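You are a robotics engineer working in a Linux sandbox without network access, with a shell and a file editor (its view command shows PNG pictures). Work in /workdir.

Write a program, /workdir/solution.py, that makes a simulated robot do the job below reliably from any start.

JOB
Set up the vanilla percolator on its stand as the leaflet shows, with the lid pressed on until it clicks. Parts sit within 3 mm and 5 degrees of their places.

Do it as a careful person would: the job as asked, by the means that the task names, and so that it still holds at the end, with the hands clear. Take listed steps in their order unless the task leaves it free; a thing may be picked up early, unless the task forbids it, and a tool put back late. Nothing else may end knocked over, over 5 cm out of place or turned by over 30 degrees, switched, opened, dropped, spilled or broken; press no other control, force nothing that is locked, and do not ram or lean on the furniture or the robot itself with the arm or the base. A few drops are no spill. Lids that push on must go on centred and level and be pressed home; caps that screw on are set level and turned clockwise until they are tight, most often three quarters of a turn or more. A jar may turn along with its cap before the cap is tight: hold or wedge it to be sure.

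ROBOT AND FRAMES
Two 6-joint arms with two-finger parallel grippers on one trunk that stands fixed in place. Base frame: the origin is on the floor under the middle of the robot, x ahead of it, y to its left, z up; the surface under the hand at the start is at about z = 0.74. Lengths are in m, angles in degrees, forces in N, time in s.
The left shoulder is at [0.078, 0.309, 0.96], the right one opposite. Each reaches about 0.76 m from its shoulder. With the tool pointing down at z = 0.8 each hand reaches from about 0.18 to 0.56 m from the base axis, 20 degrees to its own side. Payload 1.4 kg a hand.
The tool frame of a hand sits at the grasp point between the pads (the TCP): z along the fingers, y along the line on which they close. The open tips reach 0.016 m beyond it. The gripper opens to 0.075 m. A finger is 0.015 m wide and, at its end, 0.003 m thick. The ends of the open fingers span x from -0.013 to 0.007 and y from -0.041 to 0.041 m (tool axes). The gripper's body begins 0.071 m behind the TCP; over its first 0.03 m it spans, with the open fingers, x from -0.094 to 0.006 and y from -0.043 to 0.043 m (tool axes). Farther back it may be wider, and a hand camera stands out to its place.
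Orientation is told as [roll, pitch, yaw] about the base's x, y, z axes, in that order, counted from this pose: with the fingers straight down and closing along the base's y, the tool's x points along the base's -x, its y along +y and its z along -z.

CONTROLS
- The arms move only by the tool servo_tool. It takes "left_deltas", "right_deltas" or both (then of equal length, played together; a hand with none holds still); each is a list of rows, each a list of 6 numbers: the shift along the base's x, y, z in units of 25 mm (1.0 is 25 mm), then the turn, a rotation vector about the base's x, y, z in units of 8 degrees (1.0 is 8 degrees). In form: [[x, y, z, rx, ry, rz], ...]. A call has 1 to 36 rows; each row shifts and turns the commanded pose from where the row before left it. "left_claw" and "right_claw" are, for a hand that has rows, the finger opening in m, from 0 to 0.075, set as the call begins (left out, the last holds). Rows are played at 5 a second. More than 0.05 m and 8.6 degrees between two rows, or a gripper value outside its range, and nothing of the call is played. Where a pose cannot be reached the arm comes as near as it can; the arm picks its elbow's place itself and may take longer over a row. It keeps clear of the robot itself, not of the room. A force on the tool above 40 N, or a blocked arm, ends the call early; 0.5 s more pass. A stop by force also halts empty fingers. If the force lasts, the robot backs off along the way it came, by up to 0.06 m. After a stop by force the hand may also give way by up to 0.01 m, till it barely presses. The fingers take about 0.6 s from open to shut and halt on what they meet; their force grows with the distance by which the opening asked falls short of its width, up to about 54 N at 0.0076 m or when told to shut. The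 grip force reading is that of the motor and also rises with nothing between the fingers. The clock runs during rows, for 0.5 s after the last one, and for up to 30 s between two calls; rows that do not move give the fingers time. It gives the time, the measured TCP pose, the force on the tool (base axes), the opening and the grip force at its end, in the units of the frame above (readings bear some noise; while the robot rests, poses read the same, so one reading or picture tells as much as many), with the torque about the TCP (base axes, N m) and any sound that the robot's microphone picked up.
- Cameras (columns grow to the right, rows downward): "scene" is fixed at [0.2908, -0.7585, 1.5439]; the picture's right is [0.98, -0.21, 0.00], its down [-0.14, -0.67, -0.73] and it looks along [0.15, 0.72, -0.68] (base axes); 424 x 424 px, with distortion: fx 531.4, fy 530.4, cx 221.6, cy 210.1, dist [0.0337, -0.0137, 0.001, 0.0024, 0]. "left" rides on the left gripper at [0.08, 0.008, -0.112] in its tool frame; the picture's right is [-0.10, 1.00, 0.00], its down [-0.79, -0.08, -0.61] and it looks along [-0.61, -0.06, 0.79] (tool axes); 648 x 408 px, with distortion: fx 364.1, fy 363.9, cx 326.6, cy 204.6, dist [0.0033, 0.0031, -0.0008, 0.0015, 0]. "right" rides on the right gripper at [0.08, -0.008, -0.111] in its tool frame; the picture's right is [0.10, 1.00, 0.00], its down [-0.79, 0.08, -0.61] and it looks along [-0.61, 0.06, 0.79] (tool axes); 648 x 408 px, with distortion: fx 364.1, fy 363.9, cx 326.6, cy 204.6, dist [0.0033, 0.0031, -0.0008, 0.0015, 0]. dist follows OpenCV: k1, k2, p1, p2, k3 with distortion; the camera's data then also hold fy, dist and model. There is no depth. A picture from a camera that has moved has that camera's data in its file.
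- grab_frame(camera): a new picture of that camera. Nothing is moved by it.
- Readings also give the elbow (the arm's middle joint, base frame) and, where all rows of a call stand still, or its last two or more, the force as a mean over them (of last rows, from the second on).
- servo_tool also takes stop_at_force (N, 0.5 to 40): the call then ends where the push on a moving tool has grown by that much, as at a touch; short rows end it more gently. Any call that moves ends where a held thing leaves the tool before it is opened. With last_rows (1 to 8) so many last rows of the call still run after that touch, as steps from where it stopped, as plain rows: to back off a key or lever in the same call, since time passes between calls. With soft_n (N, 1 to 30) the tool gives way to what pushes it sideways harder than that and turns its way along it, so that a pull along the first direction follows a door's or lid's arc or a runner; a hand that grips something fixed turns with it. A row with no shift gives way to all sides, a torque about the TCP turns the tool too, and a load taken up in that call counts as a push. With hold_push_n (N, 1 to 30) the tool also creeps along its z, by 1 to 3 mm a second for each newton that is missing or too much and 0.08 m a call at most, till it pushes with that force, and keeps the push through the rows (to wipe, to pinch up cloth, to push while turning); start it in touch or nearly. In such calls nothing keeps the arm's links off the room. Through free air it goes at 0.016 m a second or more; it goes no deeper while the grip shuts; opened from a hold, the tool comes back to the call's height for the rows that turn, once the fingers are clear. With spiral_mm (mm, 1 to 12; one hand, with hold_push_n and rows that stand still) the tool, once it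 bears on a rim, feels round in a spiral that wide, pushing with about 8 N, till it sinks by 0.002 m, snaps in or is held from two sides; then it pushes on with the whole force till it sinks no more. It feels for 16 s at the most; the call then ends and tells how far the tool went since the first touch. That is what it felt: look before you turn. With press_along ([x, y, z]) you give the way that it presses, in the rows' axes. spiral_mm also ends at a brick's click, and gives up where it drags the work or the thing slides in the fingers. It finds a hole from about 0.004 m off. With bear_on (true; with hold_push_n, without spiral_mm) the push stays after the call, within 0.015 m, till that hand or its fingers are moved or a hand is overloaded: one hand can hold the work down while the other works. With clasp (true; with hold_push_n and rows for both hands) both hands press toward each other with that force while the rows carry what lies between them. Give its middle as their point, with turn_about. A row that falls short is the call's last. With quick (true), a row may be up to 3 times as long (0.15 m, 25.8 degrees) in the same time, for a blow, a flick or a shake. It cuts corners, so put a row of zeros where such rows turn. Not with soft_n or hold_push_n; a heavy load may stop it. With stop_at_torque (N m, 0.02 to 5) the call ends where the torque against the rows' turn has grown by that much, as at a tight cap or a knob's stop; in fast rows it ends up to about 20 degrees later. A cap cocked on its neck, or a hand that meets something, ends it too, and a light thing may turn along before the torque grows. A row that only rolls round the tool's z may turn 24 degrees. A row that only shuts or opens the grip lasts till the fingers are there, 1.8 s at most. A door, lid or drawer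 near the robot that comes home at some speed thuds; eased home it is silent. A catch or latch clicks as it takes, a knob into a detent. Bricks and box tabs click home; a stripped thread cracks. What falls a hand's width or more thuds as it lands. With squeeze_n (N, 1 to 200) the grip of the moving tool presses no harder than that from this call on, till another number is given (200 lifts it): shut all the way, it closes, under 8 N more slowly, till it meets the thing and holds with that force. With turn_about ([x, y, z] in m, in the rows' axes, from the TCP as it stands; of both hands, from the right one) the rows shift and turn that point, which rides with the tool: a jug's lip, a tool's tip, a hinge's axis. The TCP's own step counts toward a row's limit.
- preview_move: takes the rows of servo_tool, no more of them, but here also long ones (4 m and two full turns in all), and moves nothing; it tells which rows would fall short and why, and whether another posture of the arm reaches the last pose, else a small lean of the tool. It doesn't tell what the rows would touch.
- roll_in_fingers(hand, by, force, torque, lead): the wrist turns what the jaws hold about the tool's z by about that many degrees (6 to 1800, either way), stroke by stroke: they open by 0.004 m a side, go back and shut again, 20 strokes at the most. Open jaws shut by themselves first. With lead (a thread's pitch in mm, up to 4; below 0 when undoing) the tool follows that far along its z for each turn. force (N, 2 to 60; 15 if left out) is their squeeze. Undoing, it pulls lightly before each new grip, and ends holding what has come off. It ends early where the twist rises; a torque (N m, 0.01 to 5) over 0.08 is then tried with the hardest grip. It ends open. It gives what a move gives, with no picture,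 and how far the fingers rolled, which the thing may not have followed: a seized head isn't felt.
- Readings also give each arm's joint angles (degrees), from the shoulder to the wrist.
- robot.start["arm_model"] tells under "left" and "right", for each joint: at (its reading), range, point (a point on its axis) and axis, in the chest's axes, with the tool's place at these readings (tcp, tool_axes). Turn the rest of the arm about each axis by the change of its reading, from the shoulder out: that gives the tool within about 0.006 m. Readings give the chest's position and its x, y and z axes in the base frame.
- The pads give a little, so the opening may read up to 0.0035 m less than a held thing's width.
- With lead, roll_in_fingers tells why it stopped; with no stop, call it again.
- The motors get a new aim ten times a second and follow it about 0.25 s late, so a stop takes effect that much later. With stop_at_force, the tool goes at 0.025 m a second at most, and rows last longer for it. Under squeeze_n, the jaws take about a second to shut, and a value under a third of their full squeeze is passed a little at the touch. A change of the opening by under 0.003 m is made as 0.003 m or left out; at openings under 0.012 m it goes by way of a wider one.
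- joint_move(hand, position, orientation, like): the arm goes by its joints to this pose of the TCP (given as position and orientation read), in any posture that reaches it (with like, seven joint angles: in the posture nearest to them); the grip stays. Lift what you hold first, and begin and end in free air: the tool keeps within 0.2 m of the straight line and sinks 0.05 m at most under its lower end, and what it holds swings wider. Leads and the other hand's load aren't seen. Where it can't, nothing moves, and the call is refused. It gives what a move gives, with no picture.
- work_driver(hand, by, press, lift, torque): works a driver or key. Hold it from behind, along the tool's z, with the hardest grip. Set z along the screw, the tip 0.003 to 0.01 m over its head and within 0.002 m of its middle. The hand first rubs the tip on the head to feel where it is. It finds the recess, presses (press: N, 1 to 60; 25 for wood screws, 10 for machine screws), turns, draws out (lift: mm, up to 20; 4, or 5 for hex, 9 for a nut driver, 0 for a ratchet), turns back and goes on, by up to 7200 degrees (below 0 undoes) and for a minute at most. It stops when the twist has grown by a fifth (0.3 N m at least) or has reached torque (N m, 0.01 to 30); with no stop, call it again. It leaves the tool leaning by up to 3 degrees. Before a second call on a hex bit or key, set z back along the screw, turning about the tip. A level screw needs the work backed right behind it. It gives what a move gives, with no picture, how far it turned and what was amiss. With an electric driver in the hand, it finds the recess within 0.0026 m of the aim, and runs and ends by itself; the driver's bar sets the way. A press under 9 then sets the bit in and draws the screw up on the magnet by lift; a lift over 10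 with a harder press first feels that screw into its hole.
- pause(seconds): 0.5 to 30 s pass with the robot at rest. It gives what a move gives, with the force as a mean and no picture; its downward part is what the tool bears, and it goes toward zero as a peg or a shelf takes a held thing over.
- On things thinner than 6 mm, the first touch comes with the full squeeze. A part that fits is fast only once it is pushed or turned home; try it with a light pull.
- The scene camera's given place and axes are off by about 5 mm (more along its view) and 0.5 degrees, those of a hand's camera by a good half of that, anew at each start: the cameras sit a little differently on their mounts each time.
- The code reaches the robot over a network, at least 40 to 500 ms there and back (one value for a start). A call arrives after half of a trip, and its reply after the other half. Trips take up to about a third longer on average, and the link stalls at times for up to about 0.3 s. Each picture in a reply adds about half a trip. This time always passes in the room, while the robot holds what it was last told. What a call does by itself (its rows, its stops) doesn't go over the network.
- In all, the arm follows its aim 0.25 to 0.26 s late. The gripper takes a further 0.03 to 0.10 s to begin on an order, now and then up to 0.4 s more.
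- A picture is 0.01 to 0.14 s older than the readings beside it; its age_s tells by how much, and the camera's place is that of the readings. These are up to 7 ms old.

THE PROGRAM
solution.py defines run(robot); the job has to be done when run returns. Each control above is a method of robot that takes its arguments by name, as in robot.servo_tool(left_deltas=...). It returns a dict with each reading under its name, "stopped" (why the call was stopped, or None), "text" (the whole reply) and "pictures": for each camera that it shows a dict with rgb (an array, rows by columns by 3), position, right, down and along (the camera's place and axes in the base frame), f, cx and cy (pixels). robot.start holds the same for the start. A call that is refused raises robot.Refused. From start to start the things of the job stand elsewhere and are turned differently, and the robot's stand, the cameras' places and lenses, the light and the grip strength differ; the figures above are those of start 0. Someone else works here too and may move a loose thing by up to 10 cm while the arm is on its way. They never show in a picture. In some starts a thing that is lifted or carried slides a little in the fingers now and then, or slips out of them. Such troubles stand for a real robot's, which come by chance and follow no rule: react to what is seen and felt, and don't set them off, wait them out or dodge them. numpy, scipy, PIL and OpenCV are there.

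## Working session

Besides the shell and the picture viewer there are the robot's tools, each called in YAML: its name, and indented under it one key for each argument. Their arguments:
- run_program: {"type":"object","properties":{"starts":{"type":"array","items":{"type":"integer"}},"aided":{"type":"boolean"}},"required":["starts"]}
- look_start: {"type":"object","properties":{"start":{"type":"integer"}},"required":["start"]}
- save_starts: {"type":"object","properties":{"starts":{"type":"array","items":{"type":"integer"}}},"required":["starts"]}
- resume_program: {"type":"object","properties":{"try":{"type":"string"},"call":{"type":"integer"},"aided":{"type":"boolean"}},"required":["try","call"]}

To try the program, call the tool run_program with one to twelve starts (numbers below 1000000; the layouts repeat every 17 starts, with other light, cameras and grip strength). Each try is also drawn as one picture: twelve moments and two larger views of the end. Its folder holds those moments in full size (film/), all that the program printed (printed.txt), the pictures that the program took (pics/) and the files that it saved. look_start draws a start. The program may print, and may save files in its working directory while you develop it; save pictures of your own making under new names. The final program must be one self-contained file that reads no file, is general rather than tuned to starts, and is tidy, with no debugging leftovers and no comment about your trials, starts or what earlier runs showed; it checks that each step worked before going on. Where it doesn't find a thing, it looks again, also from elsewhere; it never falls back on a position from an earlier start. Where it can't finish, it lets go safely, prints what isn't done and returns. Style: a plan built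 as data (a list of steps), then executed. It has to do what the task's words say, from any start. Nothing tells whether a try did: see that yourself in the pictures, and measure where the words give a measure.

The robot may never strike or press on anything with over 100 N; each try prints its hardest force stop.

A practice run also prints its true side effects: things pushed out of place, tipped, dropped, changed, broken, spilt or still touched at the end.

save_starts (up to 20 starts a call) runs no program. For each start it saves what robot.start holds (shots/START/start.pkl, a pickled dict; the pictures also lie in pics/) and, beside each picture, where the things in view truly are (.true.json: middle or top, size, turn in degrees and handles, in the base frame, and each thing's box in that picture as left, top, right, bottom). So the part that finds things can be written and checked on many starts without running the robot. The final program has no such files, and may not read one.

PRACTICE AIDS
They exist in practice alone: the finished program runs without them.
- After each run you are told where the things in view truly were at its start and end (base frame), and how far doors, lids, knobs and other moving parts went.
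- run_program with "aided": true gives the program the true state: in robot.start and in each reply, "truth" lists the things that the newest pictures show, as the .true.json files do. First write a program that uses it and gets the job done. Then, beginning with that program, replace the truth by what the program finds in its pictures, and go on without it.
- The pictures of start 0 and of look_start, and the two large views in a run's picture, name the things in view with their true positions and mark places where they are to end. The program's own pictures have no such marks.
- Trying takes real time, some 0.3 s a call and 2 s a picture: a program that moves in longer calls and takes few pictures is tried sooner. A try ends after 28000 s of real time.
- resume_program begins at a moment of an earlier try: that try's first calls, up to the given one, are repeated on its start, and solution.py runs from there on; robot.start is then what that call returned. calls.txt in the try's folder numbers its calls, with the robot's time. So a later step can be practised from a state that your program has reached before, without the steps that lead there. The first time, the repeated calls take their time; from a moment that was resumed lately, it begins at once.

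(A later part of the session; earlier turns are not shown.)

```bash
cd /workdir && cat src/a_geom.py src/b_chain.py src/c_shapes.py
```

```text
import math
from dataclasses import dataclass, field
from functools import cache

import cv2
import numpy as np
from scipy.spatial import ConvexHull
from scipy.spatial.transform import Rotation

MM = 0.001
DEG = math.pi / 180
UP = np.array([0.0, 0.0, 1.0])


# ---------------------------------------------------------------- rigid motions
# Poses are 4 x 4 matrices. The helpers also take stacks of them.

def length(v):
    return np.linalg.norm(v, axis=-1)


def unit(v):
    v = np.asarray(v, float)
    return v / np.maximum(length(v), 1e-12)[..., None]


def dot(a, b):
    return (a * b).sum(-1)


def skew(v):
    return np.cross(np.eye(3), np.asarray(v, float)[..., None, :])


def turn(vector):
    """Rotation matrix of a rotation vector in radians."""
    vector = np.asarray(vector, float)
    angle, cross = length(vector)[..., None, None], skew(unit(vector))
    return np.eye(3) + np.sin(angle) * cross + (1 - np.cos(angle)) * cross @ cross


def turn_vector(matrix):
    return Rotation.from_matrix(matrix).as_rotvec()


def frame(position=(0, 0, 0), rotation=np.eye(3)):
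    position, rotation = np.asarray(position, float), np.asarray(rotation, float)
    pose = np.zeros(np.broadcast_shapes(position.shape[:-1], rotation.shape[:-2]) + (4, 4))
    pose[..., :3, :3], pose[..., :3, 3], pose[..., 3, 3] = rotation, position, 1
    return pose


def origin(pose):
    return pose[..., :3, 3]


def axis_of(pose):
    return pose[..., :3, 2]


def rotate(matrix, vector):
    return (matrix[..., :3, :3] @ np.asarray(vector, float)[..., None])[..., 0]


def inverse(pose):
    back = np.swapaxes(pose[..., :3, :3], -1, -2)
    return frame(-rotate(back, origin(pose)), back)


def apply(pose, points):
    """A list of points carried by a pose, or by each pose of a stack."""
    return points @ np.swapaxes(pose[..., :3, :3], -1, -2) + pose[..., None, :3, 3]


def point_at(pose, point):
    return rotate(pose, point) + origin(pose)


def shifted(pose, shift):
    return frame(origin(pose) + shift, pose[..., :3, :3])


def spin(angle):
    """The motion that turns about the z axis."""
    return frame(rotation=turn(np.multiply.outer(angle, UP)))


def hinge(point, vector):
    """The motion that turns by a rotation vector about a point."""
    rotation = turn(vector)
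    return frame(point - rotate(rotation, point), rotation)


def nudged(pose, twist):
    """The pose after a small shift and turn, both in its own axes."""
    return pose @ frame(twist[..., :3], turn(twist[..., 3:]))


def twist_between(a, b):
    step = inverse(a) @ b
    return np.concatenate([origin(step), turn_vector(step[..., :3, :3])], -1)


def between(a, b, share):
    return nudged(a, np.multiply.outer(share, twist_between(a, b)))


def least_turn(a, b):
    """The smallest rotation that takes direction a to direction b."""
    a, b = unit(a), unit(b)
    axis = np.cross(a, b)
    if length(axis) < 1e-9:
        axis = np.cross(a, np.eye(3)[np.argmin(np.abs(a))])
    return turn(unit(axis) * angle_between(a, b))


def angle_between(a, b):
    return np.arccos(np.clip(dot(unit(a), unit(b)), -1, 1))


def angle_about(axis, a, b):
    """The angle by which a has to turn about the axis to point like b."""
    return np.arctan2(dot(np.cross(a, b), axis), dot(a, b) - dot(a, axis) * dot(b, axis))


def wrapped(angle):
    return (angle + math.pi) % (2 * math.pi) - math.pi


def spread(shift, angle):
    """Covariance of a twist from its standard deviations in mm and degrees."""
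    return np.diag(np.r_[np.broadcast_to(shift, 3) * MM, np.broadcast_to(angle, 3) * DEG] ** 2)
# ---------------------------------------------------------------- arm kinematics

JOINTS = [0, 1, 3, 4, 5, 6]
FINGERS_DOWN = np.diag([-1.0, 1.0, -1.0])


class Chain:
    """An arm with a swivel, three parallel hinges and a two-axis wrist."""

    def __init__(self, start, side):
        model = start["arm_model"][side]
        chest = frame(start["chest position"], np.transpose(start["chest axes"]))
        self.at = np.radians(model["at"])[JOINTS]
        self.limits = np.radians(model["range"])[JOINTS]
        self.points = apply(chest, np.array(model["point"])[JOINTS])
        self.axes = unit(rotate(chest, np.array(model["axis"])[JOINTS]))
        self.tool = chest @ frame(model["tcp"], turn(turn_vector(np.transpose(model["tool_axes"]))))
        self.wrist = self.points[4] + self.axes[4] * dot(self.points[5] - self.points[4], self.axes[4])
        ahead = np.cross(self.axes[1], UP)
        self.ahead = unit(ahead * np.sign(dot(ahead, self.wrist - self.points[0])))

    def links(self, angles):
        """The motion of each link from where it is at the model's readings."""
        moves = hinge(self.points, self.axes * (angles - self.at)[..., None])
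        for joint in range(1, 6):
            moves[..., joint, :, :] = moves[..., joint - 1, :, :] @ moves[..., joint, :, :]
        return moves

    def pose(self, angles):
        return self.links(angles)[..., 5, :, :] @ self.tool

    def solve(self, pose):
        """Joint angles for a tool pose, and the room left to the nearest limit (below 0: no way)."""
        points, axes, normal = self.points, self.axes, self.axes[1]
        move = pose @ inverse(self.tool)
        swivel = angle_about(axes[0], self.ahead, point_at(move, self.wrist) - points[0])
        move = hinge(points[0], -np.multiply.outer(swivel, axes[0])) @ move
        roll_axis = rotate(move, axes[5])
        yaw_axis = unit(np.cross(normal, roll_axis)) * np.sign(dot(np.cross(normal, axes[5]), axes[4]))
        pitch = angle_about(normal, axes[4], yaw_axis)
        yaw = angle_about(yaw_axis, rotate(turn(np.multiply.outer(pitch, normal)), axes[5]), roll_axis)
        roll = angle_about(roll_axis, yaw_axis, rotate(move, axes[4]))

        plane = self.ahead + 1j * np.cross(normal, self.ahead)
        upper, fore = (points[2] - points[1]) @ plane, (points[3] - points[2]) @ plane
        span = (point_at(move, self.wrist) - points[1]) @ plane \
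            - np.exp(1j * pitch) * ((self.wrist - points[3]) @ plane)
        stretch = (abs(span) ** 2 - abs(upper) ** 2 - abs(fore) ** 2) / (2 * abs(upper * fore))
        bend, first_bend = np.arccos(np.clip(stretch, -1, 1)), np.angle(fore / upper)
        elbow = bend * np.sign(first_bend) - first_bend
        shoulder = np.angle(span / (upper + fore * np.exp(1j * elbow)))
        senses = np.sign(axes[1:4] @ normal)
        angles = self.at + np.stack([swivel, shoulder * senses[0], elbow * senses[1],
                                     (pitch - shoulder - elbow) * senses[2], yaw, roll], -1)
        middle = self.limits.mean(1)
        angles = middle + wrapped(angles - middle)
        room = np.minimum(angles - self.limits[:, 0], self.limits[:, 1] - angles).min(-1)
        return angles, np.minimum(room, np.where(stretch < 1, (bend - 12 * DEG) / 2, -stretch))
# ---------------------------------------------------------------- shapes
# A solid tells the edges that it shows to an eye, what it hides and how far points are from it.
# Solids are described in mm.

EDGE_STEP = 3.5 * MM
SKIN = 0.6 * MM


def strung(corners, step):
    """Points and directions along a chain of straight lines."""
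    points, directions = [], []
    for a, b in zip(corners, corners[1:]):
        count = max(1, round(length(b - a) / step))
        points.append(a + np.outer((np.arange(count) + 0.5) / count, b - a))
        directions.append(np.tile(unit(b - a), (count, 1)))
    return np.vstack(points), np.vstack(directions)


def circled(centre, radius):
    count = max(10, round(2 * math.pi * radius / EDGE_STEP))
    angles = np.arange(count) * 2 * math.pi / count
    rays = np.c_[np.cos(angles), np.sin(angles), np.zeros(count)]
    return centre + radius * rays, np.cross(UP, rays)


def joined(edges):
    edges = list(edges) + [(np.zeros((0, 3)), np.zeros((0, 3)))]
    return np.vstack([edge[0] for edge in edges]), np.vstack([edge[1] for edge in edges])


class Lathe:
    """A solid of revolution, from the corners (radius, height, marks) of its cross-section.

    The mark "o" says that the corner shows as a circle, "|" that the wall after it shows an outline.
    """

    def __init__(self, profile, at=(0, 0, 0), opaque=True):
        self.at, self.opaque = np.array(at) * MM, opaque
        self.corners = np.array([corner[:2] for corner in profile], float) * MM
        self.sides = np.roll(self.corners, -1, 0) - self.corners
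        marks = ["".join(corner[2:]) for corner in profile]
        self.walls = [index for index, mark in enumerate(marks) if "|" in mark]
        self.circles = joined(circled(self.at + UP * height, radius)
                              for (radius, height), mark in zip(self.corners, marks) if "o" in mark)
        rings = [circled(self.at + UP * height, radius)[0] for radius, height in self.corners]
        self.cloud = np.vstack(rings)

    def edges(self, eye):
        eye, found = eye - self.at, [self.circles]
        for index in self.walls:
            (radius, height), (widening, rise) = self.corners[index], self.sides[index]
            grazing = (radius + widening / rise * (eye[2] - height)) / max(length(eye[:2]), MM)
            for sense in (1, -1) if abs(grazing) < 0.97 else ():
                angle = math.atan2(eye[1], eye[0]) + sense * math.acos(grazing)
                ray = np.array([math.cos(angle), math.sin(angle), 0])
                foot = self.at + ray * radius + UP * height
                found.append(strung([foot, foot + ray * widening + UP * rise], EDGE_STEP))
        return joined(found)

    def hides(self, points, eye):
        if not self.opaque:
            return np.zeros(len(points), bool)
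        start, ray = (points - self.at)[:, None], unit(eye - points)[:, None]
        (radius, height), (widening, rise) = self.corners.T, self.sides.T
        flat = abs(rise) < 1e-7
        reach = (height - start[..., 2]) / (ray[..., 2] + 1e-12)
        off = length(start[..., :2] + reach[..., None] * ray[..., :2]) - radius
        hidden = flat & (reach > SKIN) & (off * (off - widening) < 0)
        slope = widening / np.where(flat, 1, rise)
        level = radius + slope * (start[..., 2] - height)
        a = dot(ray[..., :2], ray[..., :2]) - (slope * ray[..., 2]) ** 2 + 1e-12
        b = dot(start[..., :2], ray[..., :2]) - level * slope * ray[..., 2]
        square = b * b - a * (dot(start[..., :2], start[..., :2]) - level ** 2)
        for sense in (1, -1):
            reach = (sense * np.sqrt(np.maximum(square, 0)) - b) / a
            above = start[..., 2] + reach * ray[..., 2] - height
            hidden |= (square > 1e-8) & (reach > SKIN) & (above * (above - rise) < 0)
        return hidden.any(1)

    def distance(self, points):
        points = points - self.at
        offset = np.c_[length(points[:, :2]), points[:, 2]][:, None] - self.corners
        share = np.clip(dot(offset, self.sides) / dot(self.sides, self.sides), 0, 1)
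        gap = length(offset - share[..., None] * self.sides).min(1)
        level = offset[..., 1] / (self.sides[:, 1] + 1e-12)
        crossings = (level >= 0) & (level < 1) & (offset[..., 0] < level * self.sides[:, 0])
        return np.where(crossings.sum(1) % 2, -gap, gap)


class Block:
    """The convex hull of some corners, with drawn lines and with bores (x, y, radius) along z."""

    def __init__(self, corners, lines=(), bores=(), step=EDGE_STEP):
        self.cloud = np.array(corners, float) * MM
        self.planes = np.unique(ConvexHull(self.cloud).equations.round(7), axis=0)
        self.bores = np.array(bores, float).reshape(-1, 3) * MM
        levels = self.cloud[:, 2].min(), self.cloud[:, 2].max()
        self.lines = joined([strung(np.array(line, float) * MM, step) for line in lines]
                            + [circled(np.array([x, y, z]), radius)
                               for x, y, radius in self.bores for z in levels])

    def edges(self, eye):
        return self.lines

    def hides(self, points, eye):
        ray = unit(eye - points)
        height = points @ self.planes[:, :3].T + self.planes[:, 3] + 0.1 * MM
        slope = ray @ self.planes[:, :3].T + 1e-12
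        enter = np.maximum(np.where(slope < 0, -height / slope, 0).max(1), 0)
        leave = np.minimum(np.where(slope > 0, -height / slope, 9).min(1), length(eye - points))
        hidden = leave - enter > SKIN
        for x, y, radius in self.bores:
            ends = points[:, :2] + np.stack([enter, leave])[..., None] * ray[:, :2]
            hidden &= length(ends - [x, y]).max(0) > radius + 0.1 * MM
        return hidden

    def distance(self, points):
        return (points @ self.planes[:, :3].T + self.planes[:, 3]).max(1)


def box(xs, ys, zs):
    return Block([(x, y, z) for x in xs for y in ys for z in zs])


def slab(outline, bottom, top, drawn=(), **options):
    """A prism whose outline shows at the drawn heights."""
    corners = [(x, y, z) for z in (bottom, top) for x, y in outline]
    return Block(corners, [[(x, y, z) for x, y in outline + outline[:1]] for z in drawn], **options)


def oblong(middle, width, span, radius):
    """The outline of a rectangle with round corners."""
    return [(middle + east * (width / 2 - radius) + radius * math.cos((quarter + k / 3) * math.pi / 2),
             north * (span / 2 - radius) + radius * math.sin((quarter + k / 3) * math.pi / 2))
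            for quarter, (east, north) in enumerate([(1, 1), (-1, 1), (-1, -1), (1, -1)])
            for k in range(4)]


class Shape:
    """Solids that belong together."""

    SKETCH_POINTS = 64
    SKETCH_STEP = 6 * DEG

    def __init__(self, *solids, turned=False):
        self.solids, self.turned, self.sketches = solids, turned, {}
        self.cloud = np.vstack([solid.cloud for solid in solids])
        self.bounds = [(solid.cloud.min(0), solid.cloud.max(0)) for solid in solids]
        self.middle = (self.cloud.min(0) + self.cloud.max(0)) / 2
        self.radius = length(self.cloud - self.middle).max()

    def hides(self, points, eye):
        hidden, ray = np.zeros(len(points), bool), unit(eye - points)
        for solid, (low, high) in zip(self.solids, self.bounds):
            near = length(np.cross((low + high) / 2 - points, ray)) < length(high - low) / 2
            if near.any():
                hidden[near] |= solid.hides(points[near], eye)
        return hidden

    def edges(self, eye):
        points, directions = joined(solid.edges(eye) for solid in self.solids)
        shown = ~self.hides(points, eye)
        return points[shown], directions[shown]

    def sketch(self, elevation_index):
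        """A fixed number of the edge points that an eye over the x axis sees."""
        if elevation_index not in self.sketches:
            angle = elevation_index * self.SKETCH_STEP
            edges = np.stack(self.edges(self.middle + 0.3 * np.array([math.cos(angle), 0, math.sin(angle)])))
            picks = np.linspace(0, edges.shape[1] - 1, self.SKETCH_POINTS).round().astype(int)
            self.sketches[elevation_index] = edges[:, picks].astype(np.float32)
        return self.sketches[elevation_index]

    def distance(self, points, horizon):
        """Distances of points from the shape, each as far as it is under its horizon."""
        gaps = horizon + np.zeros(len(points))
        for solid, (low, high) in zip(self.solids, self.bounds):
            near = np.maximum(low - points, points - high).max(1) < gaps
            if near.any():
                gaps[near] = np.minimum(gaps[near], solid.distance(points[near]))
        return gaps
```

```bash
cd /workdir && cat src/d_models.py src/e_vision.py
```

```text
# ---------------------------------------------------------------- the kit, the bench and the hands
# The world frame is that of the stand: its origin lies under the ring's middle, on the board's top.

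TABLE_LEVEL = -8 * MM
POST = [(0, 16.5), (6.93, 16.5, "|"), (6.93, 85.4, "o"), (3.42, 85.4, "|"), (3.42, 100.2, "o"),
        (1.5, 103.2, "o"), (0, 103.2)]
BOARD = slab(oblong(20, 280, 640, 11.1), -8, 0, drawn=[0], step=12 * MM)
STAND = [slab(oblong(0, 98.4, 148.4, 3), 0, 15.3, drawn=[15.3], step=7 * MM),
         slab(oblong(0, 99.8, 149.8, 3), 3.6, 14.3, drawn=[3.6], step=7 * MM),
         Lathe([(24.75, 16.5, "o"), (30, 16.5, "o"), (30, 20.8, "o"), (24.75, 20.8, "o")]),
         Lathe(POST, (0, 55.1, 0)), Lathe(POST, (0, -55.1, 0))]
LABEL = slab([(-102.9, 50.2), (-115.3, 50.2), (-115.3, -50.2), (-102.9, -50.2)], 0, 0.3,
             drawn=[0.3], step=7 * MM)
CUP = Lathe([(20, 0, "o|"), (20, 32, "o"), (16.5, 32, "o"), (16.5, 0)], (-50, 245.3, 0))
PEDESTAL = Lathe([(0, 0), (14, 0, "o"), (14, 7, "o"), (0, 7)], (70.5, -140.2, 0))
RAILS = [box((55, 105), (y - 3, y + 3), (0, 7)) for y in (165, 235)]
RIG = Shape(BOARD, LABEL, *STAND, CUP, PEDESTAL)
GROUND = Shape(BOARD, box((-400, 600), (-800, 800), (-60, -8)), PEDESTAL, *RAILS)
FIXTURES = Shape(*STAND, CUP)
NEIGHBOURS = Shape(
    Block([(x, y, z) for y in (-250, 270) for x, z in ((180, -8), (270, 265), (420, -8))]),  # leaflet
    box((-20, 170), (385, 660), (-8, 70)),  # cloth
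    box((-500, 500), (-900, -458), (100, 154)),  # side table
    box((-500, 500), (-900, -505), (-60, 228)))  # its frame and what stands on it

PLATE_OUTLINE = [(sense * x, sense * y) for sense in (1, -1) for x, y in
                 [(27.8, -4.7), (27.8, 4.7), (10.5, 61.7), (4.1, 66.8), (-4.1, 66.8), (-10.5, 61.7)]]
SHAPES = {
    "beaker": Shape(Lathe([(0, 0), (23.5, 0), (23.5, 1.7, "o|"), (24.1, 53), (24.35, 55.6, "o"),
                           (22.2, 55.6, "o"), (22.2, 2), (0, 2)], opaque=False), turned=True),
    "plate": Shape(slab(PLATE_OUTLINE, 0.4, 9.9, drawn=[0.4, 9.9],
                        bores=[(0, 0, 15.85), (0, 55, 3.85), (0, -55, 3.85)])),
    "body": Shape(Lathe([(0, 0), (3.3, 0, "|"), (15.4, 22), (15.4, 30), (26, 30.7, "o|"), (26, 77),
                         (29, 77, "o"), (29, 79.3, "o"), (26, 79.3, "|"), (26, 89.2, "o"),
                         (23.2, 89.2, "o"), (23.2, 33), (0, 33)]), turned=True),
    "sieve": Shape(Lathe([(0, 0), (22.3, 0.3, "o"), (21.7, 3.9, "o"), (5.94, 3.9, "|"),
                          (5.94, 79.1, "o"), (2.66, 82.2, "o"), (0, 82.2)]), turned=True),
    "basket": Shape(Lathe([(6.5, 0, "o"), (22, 0, "o|"), (22, 63.9, "o"), (19.5, 63.9, "o"),
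                           (6.8, 63.5, "o")]), turned=True),
    "disc": Shape(Lathe([(6.45, 0, "o"), (22.15, 0, "o"), (22.15, 3, "o"), (12, 3.45, "o|"),
                         (12, 12.06, "o"), (6.45, 12.06, "o")]), turned=True),
    "lid": Shape(Lathe([(26.5, 0, "o"), (29.4, 0, "o|"), (29.4, 43.4, "o"), (8.4, 43.4, "|"),
                        (9.9, 57.3, "o"), (0, 57.3), (0, 40), (26.5, 40)]), turned=True),
}

# A finger's cross-sections along the tool's z: (z, front x, back x, inner y, outer y).
FINGER = np.array([(16, -5.6, 5.0, 0, 2.7), (8, -13.4, 5.1, 0, 4.2), (-5, -23, 5.2, 0, 6.2),
                   (-20, -39, 5.3, 1.5, 11), (-40, -55.7, 5.5, 2.4, 19.5), (-58, -88, 5.7, 2.9, 26.4),
                   (-71, -94, 5.7, 3, 34)])
OPEN = 75 * MM


def finger_lines(opening):
    """The edges of both fingers that the hand's own camera sees, as solids without a body."""
    z, front, back, inner, outer = FINGER[:-1].T
    lines = []
    for sense in (1, -1):
        inside, outside = sense * (opening / MM / 2 + np.array([inner, outer]))
        lines += [np.c_[back, outside, z], np.c_[front, inside, z],
                  [(back[0], inside[0], z[0]), (back[0], outside[0], z[0])],
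                  [(back[0], inside[0], z[0]), (front[0], inside[0], z[0])]]
    corners = [(x, y, z) for x in (-90, -80) for y in (-5, 5) for z in (-150, -140)]
    return Shape(Block(corners, lines, step=2.5 * MM))


@cache
def hand_shape(opening_mm):
    """What a hand hides, a little too large."""
    solids = [box((-96, 8), (-88, 88), (-110, -68)), box((-80, -8), (-35, 35), (-210, -110))]
    for sense in (1, -1):
        for sections in FINGER[:3], FINGER[2:]:
            solids.append(Block([(x, sense * (opening_mm / 2 + y), z + (z > 10))
                                 for z, front, back, inner, outer in sections
                                 for x in (front - 1.5, back + 0.5) for y in (inner - 0.3, outer + 1)]))
    return Shape(*solids)


@cache
def hand_cloud(opening_mm):
    """Points on a hand, and how much farther than the fingertips each has to stay from things."""
    points = []
    for z in np.r_[16:-20:-4, -20:-72:-8]:
        front, back, inner, outer = (np.interp(-z, -FINGER[:, 0], column) for column in FINGER.T[1:])
        for x in np.linspace(front, back, 2 + int((back - front) / (6 if z > -20 else 12))):
            points += [(x, sense * (opening_mm / 2 + y), z, max(0, -z) / 25)
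                       for sense in (1, -1) for y in (inner, outer)]
    span = max(45, opening_mm / 2 + 42)
    points += [(x, y, z, 5) for x in np.linspace(-94, 6, 7) for y in np.linspace(-span, span, 11)
               for z in (-73, -100) if z > -80 or abs(y) == span or x in (-94, 6)]
    points += [(-44, 0, z, 42) for z in (-125, -160, -195)]
    points += [(x, 0, -124, 10) for x in (15, 35, 55)] + [(84, y, -117, 22) for y in (-8, 8)]
    points = np.array(points) * MM
    return points[:, :3], points[:, 3]
# ---------------------------------------------------------------- fitting shapes to pictures

DIRECTIONS = 12
DARK = 40.0
FAINT = 0.04


def camera_pose(picture):
    axes = np.c_[picture["right"], picture["down"], picture["along"]]
    return frame(picture["position"], turn(turn_vector(axes)))


class View:
    """An undistorted picture with the camera's pose, that pose's covariance and what blocks the sight."""

    def __init__(self, picture):
        self.focal = np.array([picture["f"], picture["fy"]])
        self.centre = np.array([picture["cx"], picture["cy"]])
        self.size = np.array(picture["rgb"].shape[1::-1])
        lens = np.array([[self.focal[0], 0, self.centre[0]], [0, self.focal[1], self.centre[1]], [0, 0, 1]])
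        maps = cv2.initUndistortRectifyMap(lens, np.array(picture["dist"], float), None, lens,
                                           tuple(self.size), cv2.CV_32FC1)
        self.rgb = cv2.remap(np.ascontiguousarray(picture["rgb"][..., :3]), *maps, cv2.INTER_CUBIC,
                             borderMode=cv2.BORDER_REPLICATE)
        self.reading = camera_pose(picture)
        self.pose, self.doubt = np.eye(4), spread(0.01, 0.001)
        self.side, self.placed, self.hand, self.blockers, self.cached = None, False, None, [], {}

    def project(self, points):
        """Pixels of points that are given in the camera's axes."""
        return points[..., :2] / np.maximum(points[..., 2:], MM) * self.focal + self.centre

    def shows(self, points, margin=4):
        """Whether points in the camera's axes are in the picture and not behind the camera's own hand."""
        pixels = self.project(points)
        shown = (points[:, 2] > 0.03) & ((pixels > margin) & (pixels < self.size - 1 - margin)).all(1)
        if self.hand:
            shape, tool = self.hand
            shown &= ~shape.hides(apply(inverse(tool), points), origin(inverse(tool)))
        return shown

    def smooth(self):
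        if "smooth" not in self.cached:
            self.cached["smooth"] = cv2.GaussianBlur(self.rgb.astype(np.float32), (0, 0), 0.7)
        return self.cached["smooth"]

    def open_area(self):
        """A mask of the picture without the camera's own hand."""
        if "open" in self.cached:
            return self.cached["open"]
        mask = np.zeros(self.size[::-1], np.uint8)
        mask[3:-3, 3:-3] = 1
        if self.hand:
            shape, tool = self.hand
            for solid in shape.solids:
                corners = apply(tool, solid.cloud)
                if corners[:, 2].min() > 0.01:
                    cv2.fillConvexPoly(mask, cv2.convexHull(self.project(corners).round().astype(np.int32)), 0)
        return self.cached.setdefault("open", cv2.erode(mask, np.ones((5, 5), np.uint8)))

    def explain(self, shape, pose):
        """Takes the edges of a known thing out of the maps that guide a search."""
        points, directions, _ = self.outline(shape, pose, self.pose)
        ends = [self.project(apply(inverse(self.pose) @ pose, points + reach * directions)) for reach in (-6 * MM, 6 * MM)]
        mask = self.open_area().copy()
        cv2.polylines(mask, list(np.stack(ends, 1).round().astype(np.int32)), False, 0, 5)
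        self.cached = {"open": self.open_area(), "unexplained": mask & self.cached.get("unexplained", mask)}

    def edge_layers(self):
        """Per direction, how clearly an edge of that direction runs through each second pixel."""
        if "edges" not in self.cached:
            light = np.log(self.smooth() + DARK)
            across, down = (cv2.Sobel(light, cv2.CV_32F, *order, scale=1 / 8) for order in ((1, 0), (0, 1)))
            xx, yy, xy = dot(across, across), dot(down, down), dot(across, down)
            slope, angle = np.sqrt(xx + yy), np.arctan2(2 * xy, xx - yy) / 2
            rows, columns = np.indices(slope.shape, np.float32)
            ridge = self.cached.get("unexplained", self.open_area()) > 0
            for sense in (1, -1):
                ridge &= slope >= cv2.remap(slope, columns + sense * np.cos(angle), rows + sense * np.sin(angle),
                                            cv2.INTER_LINEAR)
            floor = max(0.6 * FAINT, 2.6 * float(np.median(slope)))
            strength = slope[ridge] ** 4 / (slope[ridge] ** 4 + floor ** 4)
            cells = rows[ridge].astype(int) // 2, columns[ridge].astype(int) // 2
            layers = np.zeros((DIRECTIONS, *((self.size[::-1] + 1) // 2)), np.float32)
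            for index, layer in enumerate(layers):
                np.maximum.at(layer, cells, strength * np.cos(angle[ridge] - index * math.pi / DIRECTIONS) ** 12)
            self.cached["edges"] = (255 * layers).astype(np.uint8)
        return self.cached["edges"]

    def variety(self):
        """How much the edges round each second pixel run in all directions, as those of a part do."""
        if "variety" not in self.cached:
            layers = [cv2.blur(layer.astype(np.float32), (35, 35)) for layer in self.edge_layers()]
            self.cached["variety"] = np.sort(layers, 0)[:2 * DIRECTIONS // 3].mean(0)
        return self.cached["variety"]

    def edge_maps(self, reach):
        """Per direction, how well the edges within reach of each second pixel fit that direction."""
        if reach not in self.cached:
            disc = cv2.getStructuringElement(cv2.MORPH_ELLIPSE, (1 + 2 * (reach // 3),) * 2)
            maps = np.array([cv2.GaussianBlur(cv2.dilate(layer, disc), (0, 0), reach / 4)
                             for layer in self.edge_layers()], np.float32) / 255
            area = self.open_area()[::2, ::2]
            self.cached[reach] = (100 * (maps - 0.7 * maps.mean(0) - 0.1) * area).astype(np.int8)
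        return self.cached[reach]

    def evidence(self, poses, points, directions, reach):
        """For each pose in the camera's axes, how well the edge points lie on edges of the picture."""
        maps, poses = self.edge_maps(reach), poses.astype(np.float32)
        turned = np.swapaxes(poses[:, :3, :3], 1, 2)
        x, y, z = np.moveaxis(points.astype(np.float32) @ turned + poses[:, None, :3, 3], -1, 0)
        dx, dy, dz = np.moveaxis(directions.astype(np.float32) @ turned, -1, 0)
        z = np.maximum(z, np.float32(MM))
        x, y = x / z, y / z
        way = np.rint(np.arctan2(x * dz - dx, dy - y * dz) * (DIRECTIONS / math.pi)).astype(np.int32) % DIRECTIONS
        column, row = (np.clip(value * float(focal / 2) + float(centre / 2 + 0.25), 0, count - 1).astype(np.int32)
                       for value, focal, centre, count in zip((x, y), self.focal, self.centre, maps.shape[:0:-1]))
        return maps[way, row, column].mean(1) / 100

    def outline(self, shape, pose, camera):
        """The edge points of a shape that this view shows from the given camera pose, and their number in all."""
        seen = inverse(camera) @ pose
        points, directions = shape.edges(origin(inverse(seen)))
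        shown = self.shows(apply(seen, points))
        for other, place in self.blockers:
            if other is not shape and shown.any():
                back = inverse(place)
                shown[shown] = ~other.hides(apply(back @ pose, points[shown]), point_at(back, origin(camera)))
        return points[shown], directions[shown], len(points)

    def nearest_edges(self, pixels, normals, width):
        """For each pixel, the offset of the likeliest edge along its normal, and how clear that edge is."""
        reach = int(2.5 * width + 3)
        offsets = np.arange(-reach, reach + 0.1, 0.5)
        profile = 0
        for side in (-1.5, 0, 1.5):
            track = (pixels + side * normals[:, ::-1] * [-1, 1])[:, None] + offsets[:, None] * normals[:, None]
            profile = profile + cv2.remap(self.smooth(), track.astype(np.float32), None, cv2.INTER_CUBIC,
                                          borderMode=cv2.BORDER_REPLICATE) / 3
        slope = length(profile[:, 2:] - profile[:, :-2]) / (profile.mean((1, 2))[:, None] + DARK)
        before, here, after, offsets = slope[:, :-2], slope[:, 1:-1], slope[:, 2:], offsets[2:-2]
        peak = (here > before) & (here >= after)
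        best = np.arange(len(pixels)), (peak * here / (here + 2 * FAINT)
                                        * np.exp(-0.5 * (offsets / width) ** 2)).argmax(1)
        before, here, after = before[best], here[best], after[best]
        offset = offsets[best[1]] + peak[best] * 0.25 * (before - after) / np.minimum(before - 2 * here + after, -1e-9)
        return offset, peak[best] * here ** 2 / (here ** 2 + FAINT ** 2)


@dataclass
class Fit:
    """A shape's pose as the views show it."""
    pose: np.ndarray
    doubt: np.ndarray
    cameras: list
    knowledge: list  # per view, what its edges alone tell about the camera's pose
    matched: np.ndarray  # per view, the edge points that were found in the picture
    shown: np.ndarray  # per view, the edge points that ought to be there
    cover: np.ndarray  # per view, the share of the shape's edges that is in sight
    surprise: float  # the squared distance from the expected pose, in standard deviations
    views: list

    @property
    def quality(self):
        return self.matched.sum() / (self.shown.sum() + 10)


def align(shapes, expected, doubt, views, widths, start=None):
    """Moves a shape, and the cameras within their own doubt, till its edges lie on those in the views."""
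    shapes = shapes if isinstance(shapes, list) else [shapes] * len(views)
    pose, cameras = start or (expected, [view.pose for view in views])
    priors = [np.linalg.inv(cov + spread(1e-3, 1e-4)) for cov in [doubt] + [view.doubt for view in views]]
    count, last_width = len(views), None
    prior = np.zeros((6 * count + 6,) * 2)
    for index, block in enumerate(priors):
        prior[6 * index:6 * index + 6, 6 * index:6 * index + 6] = block
    for width in widths:
        if width != last_width:
            outlines = [view.outline(shape, pose, camera) for shape, view, camera in zip(shapes, views, cameras)]
        last_width, rows, offsets, weights, owners = width, [np.zeros((0, len(prior)))], [[]], [[]], [[]]
        for index, (view, camera, (points, directions, _)) in enumerate(zip(views, cameras, outlines)):
            if len(points) == 0:
                continue
            seen = inverse(camera) @ pose
            places = apply(seen, points)
            pixels = view.project(places)
            normals = unit(view.project(apply(seen, points + 0.1 * MM * directions)) - pixels)[:, ::-1] * [1, -1]
            offset, weight = view.nearest_edges(pixels, normals, width)
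            pull = np.c_[normals, -dot(normals, places[:, :2]) / places[:, 2]] * view.focal[0] / places[:, 2:]
            own = pull @ seen[:3, :3]
            row = np.zeros((len(points), len(prior)))
            row[:, :6] = np.c_[own, np.cross(points, own)]
            row[:, 6 * index + 6:6 * index + 12] = -np.c_[pull, np.cross(places, pull)]
            rows.append(row), offsets.append(offset), weights.append(weight), owners.append([index] * len(points))
        rows, offsets, weights, owners = (np.concatenate(items) for items in (rows, offsets, weights, owners))
        strayed = np.concatenate([twist_between(expected, pose)]
                                 + [twist_between(view.pose, camera) for view, camera in zip(views, cameras)])
        step = np.zeros(len(prior))
        for _ in range(4):
            trust = weights / (1 + ((offsets - rows @ step) / (0.8 * width)) ** 2) ** 2 / max(width, 1) ** 2
            known = rows.T @ (rows * trust[:, None])
            step = np.linalg.solve(known + prior, rows.T @ (trust * offsets) - prior @ strayed)
        pose = nudged(pose, step[:6])
        cameras = [nudged(camera, step[6 * index + 6:6 * index + 12]) for index, camera in enumerate(cameras)]
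    hits = weights * np.exp(-0.5 * ((offsets - rows @ step) / 0.9) ** 2)
    return Fit(pose, np.linalg.inv(known + prior)[:6, :6], cameras,
               [known[6 * index + 6:6 * index + 12, 6 * index + 6:6 * index + 12] for index in range(count)],
               np.array([hits[owners == index].sum() for index in range(count)]),
               np.array([len(points) for points, _, _ in outlines]),
               np.array([len(points) / max(total, 1) for points, _, total in outlines]),
               float((strayed + step) @ prior @ (strayed + step)), views)


def likely_twists(doubt, judge, reaches, count, keep, seed=0):
    """The few twists within a covariance that a judge likes best, found from coarse to fine."""
    random = np.random.default_rng(seed)
    values, vectors = np.linalg.eigh(doubt)
    root = vectors * np.sqrt(np.maximum(values, 0))
    trials, jitter = random.normal(size=(2 * count, 6)), 0.5
    trials[0] = 0
    for reach in reaches:
        merit = judge(trials @ root.T, reach) - 0.002 * dot(trials, trials)
        ranked = trials[np.argsort(-merit)]
        best = ranked[:count // 25]
        blend = random.choice(best, count) - random.choice(best, count)
        bred = random.choice(best, count) + jitter * (0.6 * blend + 0.25 * random.normal(size=(count, 6)))
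        trials, jitter = np.vstack([best, bred]), 0.8 * jitter
    chosen = [ranked[0]]
    for trial in ranked[1:count // 10]:
        if len(chosen) < keep and length(trial - np.array(chosen)).min() > 1:
            chosen.append(trial)
    return np.array(chosen) @ root.T
```

```bash
cd /workdir && cat src/f2_find.py src/f_calib.py
```

```text
# ---------------------------------------------------------------- finding the parts

RESTING_TILTS = {"beaker": (0, 18, 90, 180), "plate": (0,), "body": (0, 86, 180), "sieve": (0, 18, 102),
                 "basket": (0, 15, 90, 180), "disc": (0, 18, 138, 180), "lid": (0, 14, 90, 180)}
WORK_AREA = np.array([(-290, -450), (178, 460)]) * MM
GRID = 8 * MM


def middle_of(name, pose):
    return point_at(pose, SHAPES[name].middle)


def ground_level(places):
    """The height of the board or the table under places (x, y)."""
    outside = (abs(places[..., :2] - [20 * MM, 0]) - [140 * MM, 320 * MM]).max(-1)
    return TABLE_LEVEL * np.clip(0.5 + outside / (30 * MM), 0, 1)


def resting_poses(name, places):
    """Per way in which a part can rest, its poses with its middle over the places."""
    shape, poses = SHAPES[name], []
    for tilt in RESTING_TILTS[name]:
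        count = 12 if not shape.turned else 1 if tilt in (0, 180) else 6 if tilt < 30 else 10 if tilt > 120 else 20
        for heading in np.arange(count) * (2 if shape.turned else 1) * math.pi / count:
            rotation = turn(UP * heading) @ turn([0, tilt * DEG, 0])
            height = -((shape.cloud - shape.middle) @ rotation.T)[:, 2].min() + (4 * MM if name == "plate" else 0)
            poses.append(frame(np.c_[places, ground_level(places) + height] - rotation @ shape.middle, rotation))
    return np.array(poses)


def weigh(name, poses, views, reach):
    """How well the part at each of the poses agrees with the edges in the views."""
    shape, total = SHAPES[name], np.zeros(len(poses))
    sketches = np.array([shape.sketch(index) for index in range(-15, 16)]) if shape.turned else None
    for view in views:
        seen = inverse(view.pose) @ poses
        middles = point_at(seen, shape.middle)
        inside = (middles[:, 2] > 0.06) & (abs(view.project(middles) - view.size / 2) < view.size / 2 + 10).all(1)
        for batch in np.array_split(np.flatnonzero(inside), 1 + inside.sum() // 4000) if inside.any() else ():
            if shape.turned:
                eye = origin(inverse(seen[batch])) - shape.middle
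                sketch = sketches[np.rint(np.arcsin(unit(eye)[:, 2]) / shape.SKETCH_STEP).astype(int) + 15]
                total[batch] += view.evidence(seen[batch] @ spin(np.arctan2(eye[:, 1], eye[:, 0])),
                                              sketch[:, 0], sketch[:, 1], reach)
            else:
                total[batch] += view.evidence(seen[batch], *shape.sketch(15), reach)
    return total


def about_middle(name, shift, angle):
    """Covariance of a part's pose when its middle may shift (mm) and it may turn about that (degrees)."""
    shape, carry = SHAPES[name], np.eye(6)
    carry[:3, 3:] = skew(shape.middle)
    angle = np.broadcast_to(angle, 3) * [1, 1, 0 if shape.turned else 1]
    return carry @ spread(shift, angle) @ carry.T


def polish(name, poses, views, rounds, random):
    """Lets each of the poses climb to better agreement with the views."""
    shape, first = SHAPES[name], poses
    for reach, shift, angle in rounds:
        twists = random.normal(size=(len(poses), 60, 6)) * np.repeat([shift * MM, angle * DEG], 3)
        twists[:, 0] = 0
        trials = poses[:, None] @ shifted(hinge(shape.middle, twists[..., 3:]), twists[..., :3])
        merits = weigh(name, trials.reshape(-1, 4, 4), views, reach).reshape(trials.shape[:2])
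        tipping = np.arccos(np.clip(trials[..., 2, 2], -1, 1)) - np.arccos(np.clip(first[:, None, 2, 2], -1, 1))
        merits -= 0.15 * (tipping / (10 * DEG)) ** 2
        poses = trials[np.arange(len(poses)), merits.argmax(1)]
    return poses[np.argsort(-merits.max(1))]


def distinct(name, poses, count):
    chosen, middles = [], middle_of(name, poses)
    for index in range(len(poses)):
        alike = (length(middles[chosen] - middles[index]) < 14 * MM) \
            & (angle_between(axis_of(poses[chosen]), axis_of(poses[index])) < 25 * DEG)
        if not alike.any():
            chosen.append(index)
            if len(chosen) == count:
                break
    return poses[chosen]


def busy_places(name, views, area, taken):
    """Places in the area where the views show edges that may belong to the part."""
    places = np.mgrid[area[0, 0]:area[1, 0]:GRID, area[0, 1]:area[1, 1]:GRID].reshape(2, -1).T
    points = np.c_[places, np.full(len(places), 22 * MM if SHAPES[name].radius > 30 * MM else 5 * MM)]
    busy, seen = np.zeros(len(places)), np.zeros(len(places))
    for view in views:
        local = apply(inverse(view.pose), points)
        pixels = view.project(local)
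        inside = np.flatnonzero((local[:, 2] > 0.06) & ((pixels > 0) & (pixels < view.size - 1)).all(1))
        columns, rows = pixels[inside].astype(int).T
        free = view.open_area()[rows, columns] > 0
        busy[inside] += free * view.variety()[rows // 2, columns // 2]
        seen[inside] += free
    merit = busy / (seen + 0.3)
    for shape, pose in taken:
        merit[shape.distance(apply(inverse(pose), points), 10 * MM) < 8 * MM] = 0
    order = np.argsort(-merit)[:1400]
    return places[order[merit[order] > 0]]


def facing(name, pose, views):
    """The views in which a part at this pose lies in the picture, nearest first."""
    middles = [point_at(inverse(view.pose), middle_of(name, pose)) for view in views]
    inside = [(length(middle), index) for index, (view, middle) in enumerate(zip(views, middles))
              if middle[2] > 0.05 and (abs(view.project(middle) - view.size / 2) < view.size / 2 + 10).all()]
    return [views[index] for _, index in sorted(inside)]


def candidates(name, views, area=WORK_AREA, taken=(), count=5):
    """Fits of the likeliest poses of a part that rests somewhere in the area."""
    places = busy_places(name, views, area, taken)
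    if len(places) == 0:
        return []
    random = np.random.default_rng(0)
    poses = resting_poses(name, places).reshape(-1, 4, 4)
    poses = distinct(name, poses[np.argsort(-weigh(name, poses, views, 9))[:3000]], 40)
    poses = distinct(name, polish(name, poses, views, [(9, 3, 6), (6, 2, 4)], random), 16)
    poses = distinct(name, polish(name, poses, views, [(6, 1.5, 3), (3, 1, 2), (3, 0.7, 1.5)], random), count)
    fits = []
    for pose in poses:
        near = facing(name, pose, views)[:4]
        if near:
            fits.append(align(SHAPES[name], pose, about_middle(name, 3, 6), near, [2.5, 2.5, 1.5, 1, 1]))
    return fits
# ---------------------------------------------------------------- from readings to the world

SIDES = ("left", "right")
LINK_WEIGHTS = np.array([11.8, 9.8, 3.9, 9.8])
STAND_GUESS = np.array([0.52, -0.07, 0.748])


class Calibration:
    """Learns from pictures of the stand where the cameras truly are when the arms give their readings.

    The unknowns are the stand's place (x, y, yaw) and, for each arm, the offset of its foot, the zero
    errors of its joints, the give of its hinges under their own weight and the seat of its camera.
    """

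    PER_ARM = 22
    ARM_MEAN = np.r_[np.zeros(4), -0.9 * DEG, np.zeros(7), np.array([0, 0, 0.22, 0.5]) * DEG, np.zeros(6)]
    ARM_SPREAD = np.r_[np.array([7, 4, 3]) * MM,
                       np.array([0.3, 0.4, 0.3, 0.5, 0.6, 0.8, 2.3, 2.3, 2.3, 0.05, 0.08, 0.2, 0.4]) * DEG,
                       np.full(3, 3 * MM), np.full(3, 0.3 * DEG)]

    def __init__(self, chains, mounts):
        self.chains, self.mounts = chains, mounts
        self.mean = np.r_[np.zeros(3), self.ARM_MEAN, self.ARM_MEAN]
        self.weight = np.diag(np.r_[0.04, 0.08, 1.5 * DEG, self.ARM_SPREAD, self.ARM_SPREAD] ** -2.0)
        self.values, self.doubt = self.mean.copy(), np.linalg.inv(self.weight)
        self.records = {side: [] for side in SIDES}
        self.tools = {side: inverse(mount) for side, mount in mounts.items()}

    def columns(self, side):
        return 3 + SIDES.index(side) * self.PER_ARM + np.arange(self.PER_ARM)

    def world_from_base(self, values=None):
        values = self.values if values is None else values
        return inverse(shifted(spin(values[..., 2]), STAND_GUESS + values[..., :3] * [1, 1, 0]))

    def camera(self, side, reading, values=None):
        """The camera's pose in the world for a reading of the tool's pose."""
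        chain = self.chains[side]
        values = self.values if values is None else values
        own = values[..., self.columns(side)]
        links = chain.links(chain.solve(reading)[0])
        points, axes = point_at(links, chain.points), rotate(links, chain.axes)
        masses = np.concatenate([(points[..., 1:4, :] + points[..., 2:5, :]) / 2,
                                 0.6 * points[..., 5:, :] + 0.4 * origin(reading)[..., None, :]], -2)
        errors = own[..., 6:12] + np.zeros(points.shape[:-1])
        for joint in range(1, 5):
            levers = masses[..., joint - 1:, :] - points[..., joint, None, :]
            moment = np.cross(LINK_WEIGHTS[joint - 1:] @ levers, -UP)
            errors[..., joint] += own[..., 11 + joint] * dot(moment, axes[..., joint, :])
        moves = hinge(points, axes * errors[..., None])
        warp = self.world_from_base(values) @ shifted(hinge(chain.points[0], own[..., 3:6]), own[..., :3])
        for joint in range(6):
            warp = warp @ moves[..., joint, :, :]
        return nudged(warp @ reading @ self.mounts[side], own[..., 16:])

    def tool(self, side, reading):
        return self.camera(side, reading) @ self.tools[side]

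    def reading_for(self, side, tool):
        """The reading at which the tool truly has this pose."""
        reading = inverse(self.world_from_base()) @ tool
        for _ in range(3):
            reading = reading @ inverse(self.tool(side, reading)) @ tool
        return reading

    def slopes(self, side, reading):
        trials = self.camera(side, reading, self.values + 1e-5 * np.eye(len(self.values)))
        return twist_between(self.camera(side, reading), trials).T / 1e-5

    def play(self, side, slopes):
        """Covariance of the camera's pose from the play in the joints."""
        joints = slopes[:, self.columns(side)[6:12]] * [0.08, 0.04, 0.04, 0.08, 0.08, 0.08] * DEG
        return joints @ joints.T + spread(0.3, 0.04)

    def expect(self, side, reading):
        """The camera's pose and its covariance."""
        slopes = self.slopes(side, reading)
        return self.camera(side, reading), slopes @ self.doubt @ slopes.T + self.play(side, slopes)

    def learn(self, side, reading, camera, knowledge):
        slopes = self.slopes(side, reading)
        knowledge = np.linalg.solve(np.eye(6) + knowledge @ self.play(side, slopes), knowledge)
        self.records[side].append([reading, camera, knowledge, slopes])
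        young = len(self.records[side]) < 8
        for attempt in range(3 if young else 1):
            known, pull = self.weight.copy(), self.weight @ (self.mean - self.values)
            for name, records in self.records.items():
                if young and attempt == 1 and name == side:
                    for record in records:
                        record[3] = self.slopes(name, record[0])
                if records:
                    readings, cameras, knowledges, rows = (np.array(items) for items in zip(*records))
                    misses = twist_between(self.camera(name, readings), cameras)
                    misfit = np.einsum("ni,nij,nj->n", misses, knowledges, misses)
                    trust = 1 / (1 + misfit / 20)
                    if name == side and attempt == 0:
                        trust[-1] = 1
                    weighted = (trust[:, None, None] * knowledges @ rows).reshape(-1, len(pull))
                    known += rows.reshape(-1, len(pull)).T @ weighted
                    pull += weighted.T @ misses.ravel()
            self.doubt = np.linalg.inv(known)
            self.values = self.values + self.doubt @ pull


def blur_of(view, doubt, points):
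    """How many pixels points in the camera's axes may be off, given the camera's covariance."""
    shifts = -np.concatenate([np.broadcast_to(np.eye(3), (len(points), 3, 3)), -skew(points)], 2)
    ray = unit(points)
    shifts = shifts - ray[:, :, None] * (ray[:, None] @ shifts)
    return np.median(np.sqrt(np.einsum("nij,jk,nik->n", shifts, doubt, shifts)) / points[:, 2]) * view.focal[0]


def sight_rig(view):
    """The camera's pose as the board and the stand show it, or None."""
    world, sure = np.eye(4), np.zeros((6, 6))
    points, directions, _ = view.outline(RIG, world, view.pose)
    if len(points) < 25:
        return None
    blur = blur_of(view, view.doubt, apply(inverse(view.pose), points))
    if blur < 2.5:
        fits = [align(RIG, world, sure, [view], [2.5, 2.5, 1.5, 1, 1])]
    else:
        if blur > 15:
            points, directions = RIG.edges(origin(view.pose))
        thin = 1 + len(points) // 250
        points, directions = points[::thin], directions[::thin]
        gain = 2 if blur > 15 else 1

        def judge(twists, reach):
            return gain * view.evidence(inverse(nudged(view.pose, twists)), points, directions, reach)

        reaches = [reach for reach in (20, 20, 12, 12, 6, 6, 3, 3) if reach < 2.5 * blur]
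        twists = likely_twists(view.doubt, judge, reaches, 4000 if blur > 15 else 1000, 4)
        fits = [align(RIG, world, sure, [view], [4, 4, 2.5, 2.5, 1.5, 1, 1], (world, [nudged(view.pose, twist)]))
                for twist in twists]
    fit = max(fits, key=lambda fit: fit.matched[0] - 0.3 * fit.shown[0] - 0.3 * fit.surprise)
    needed = (0.55, 120) if blur > 8 else (0.45, 15)
    return fit if fit.quality > needed[0] and fit.matched[0] > needed[1] and fit.surprise < 60 else None


def sight_fingers(views, openings, nominal):
    """The tool's pose in the axes of its camera, from the outline of the fingers."""
    shapes, doubt = [finger_lines(opening) for opening in openings], spread(3.2, 0.3)
    edges = [shape.solids[0].lines for shape in shapes]

    def judge(twists, reach):
        return np.mean([view.evidence(nudged(nominal, twists), *lines, reach) for view, lines in zip(views, edges)], 0)

    fits = [align(shapes, nominal, doubt, views, [3, 2, 1.5, 1, 1], (nudged(nominal, twist), [np.eye(4)] * len(views)))
            for twist in likely_twists(doubt, judge, (20, 12, 6, 6, 3, 3), 600, 3)]
    return max(fits, key=lambda fit: fit.quality)
```

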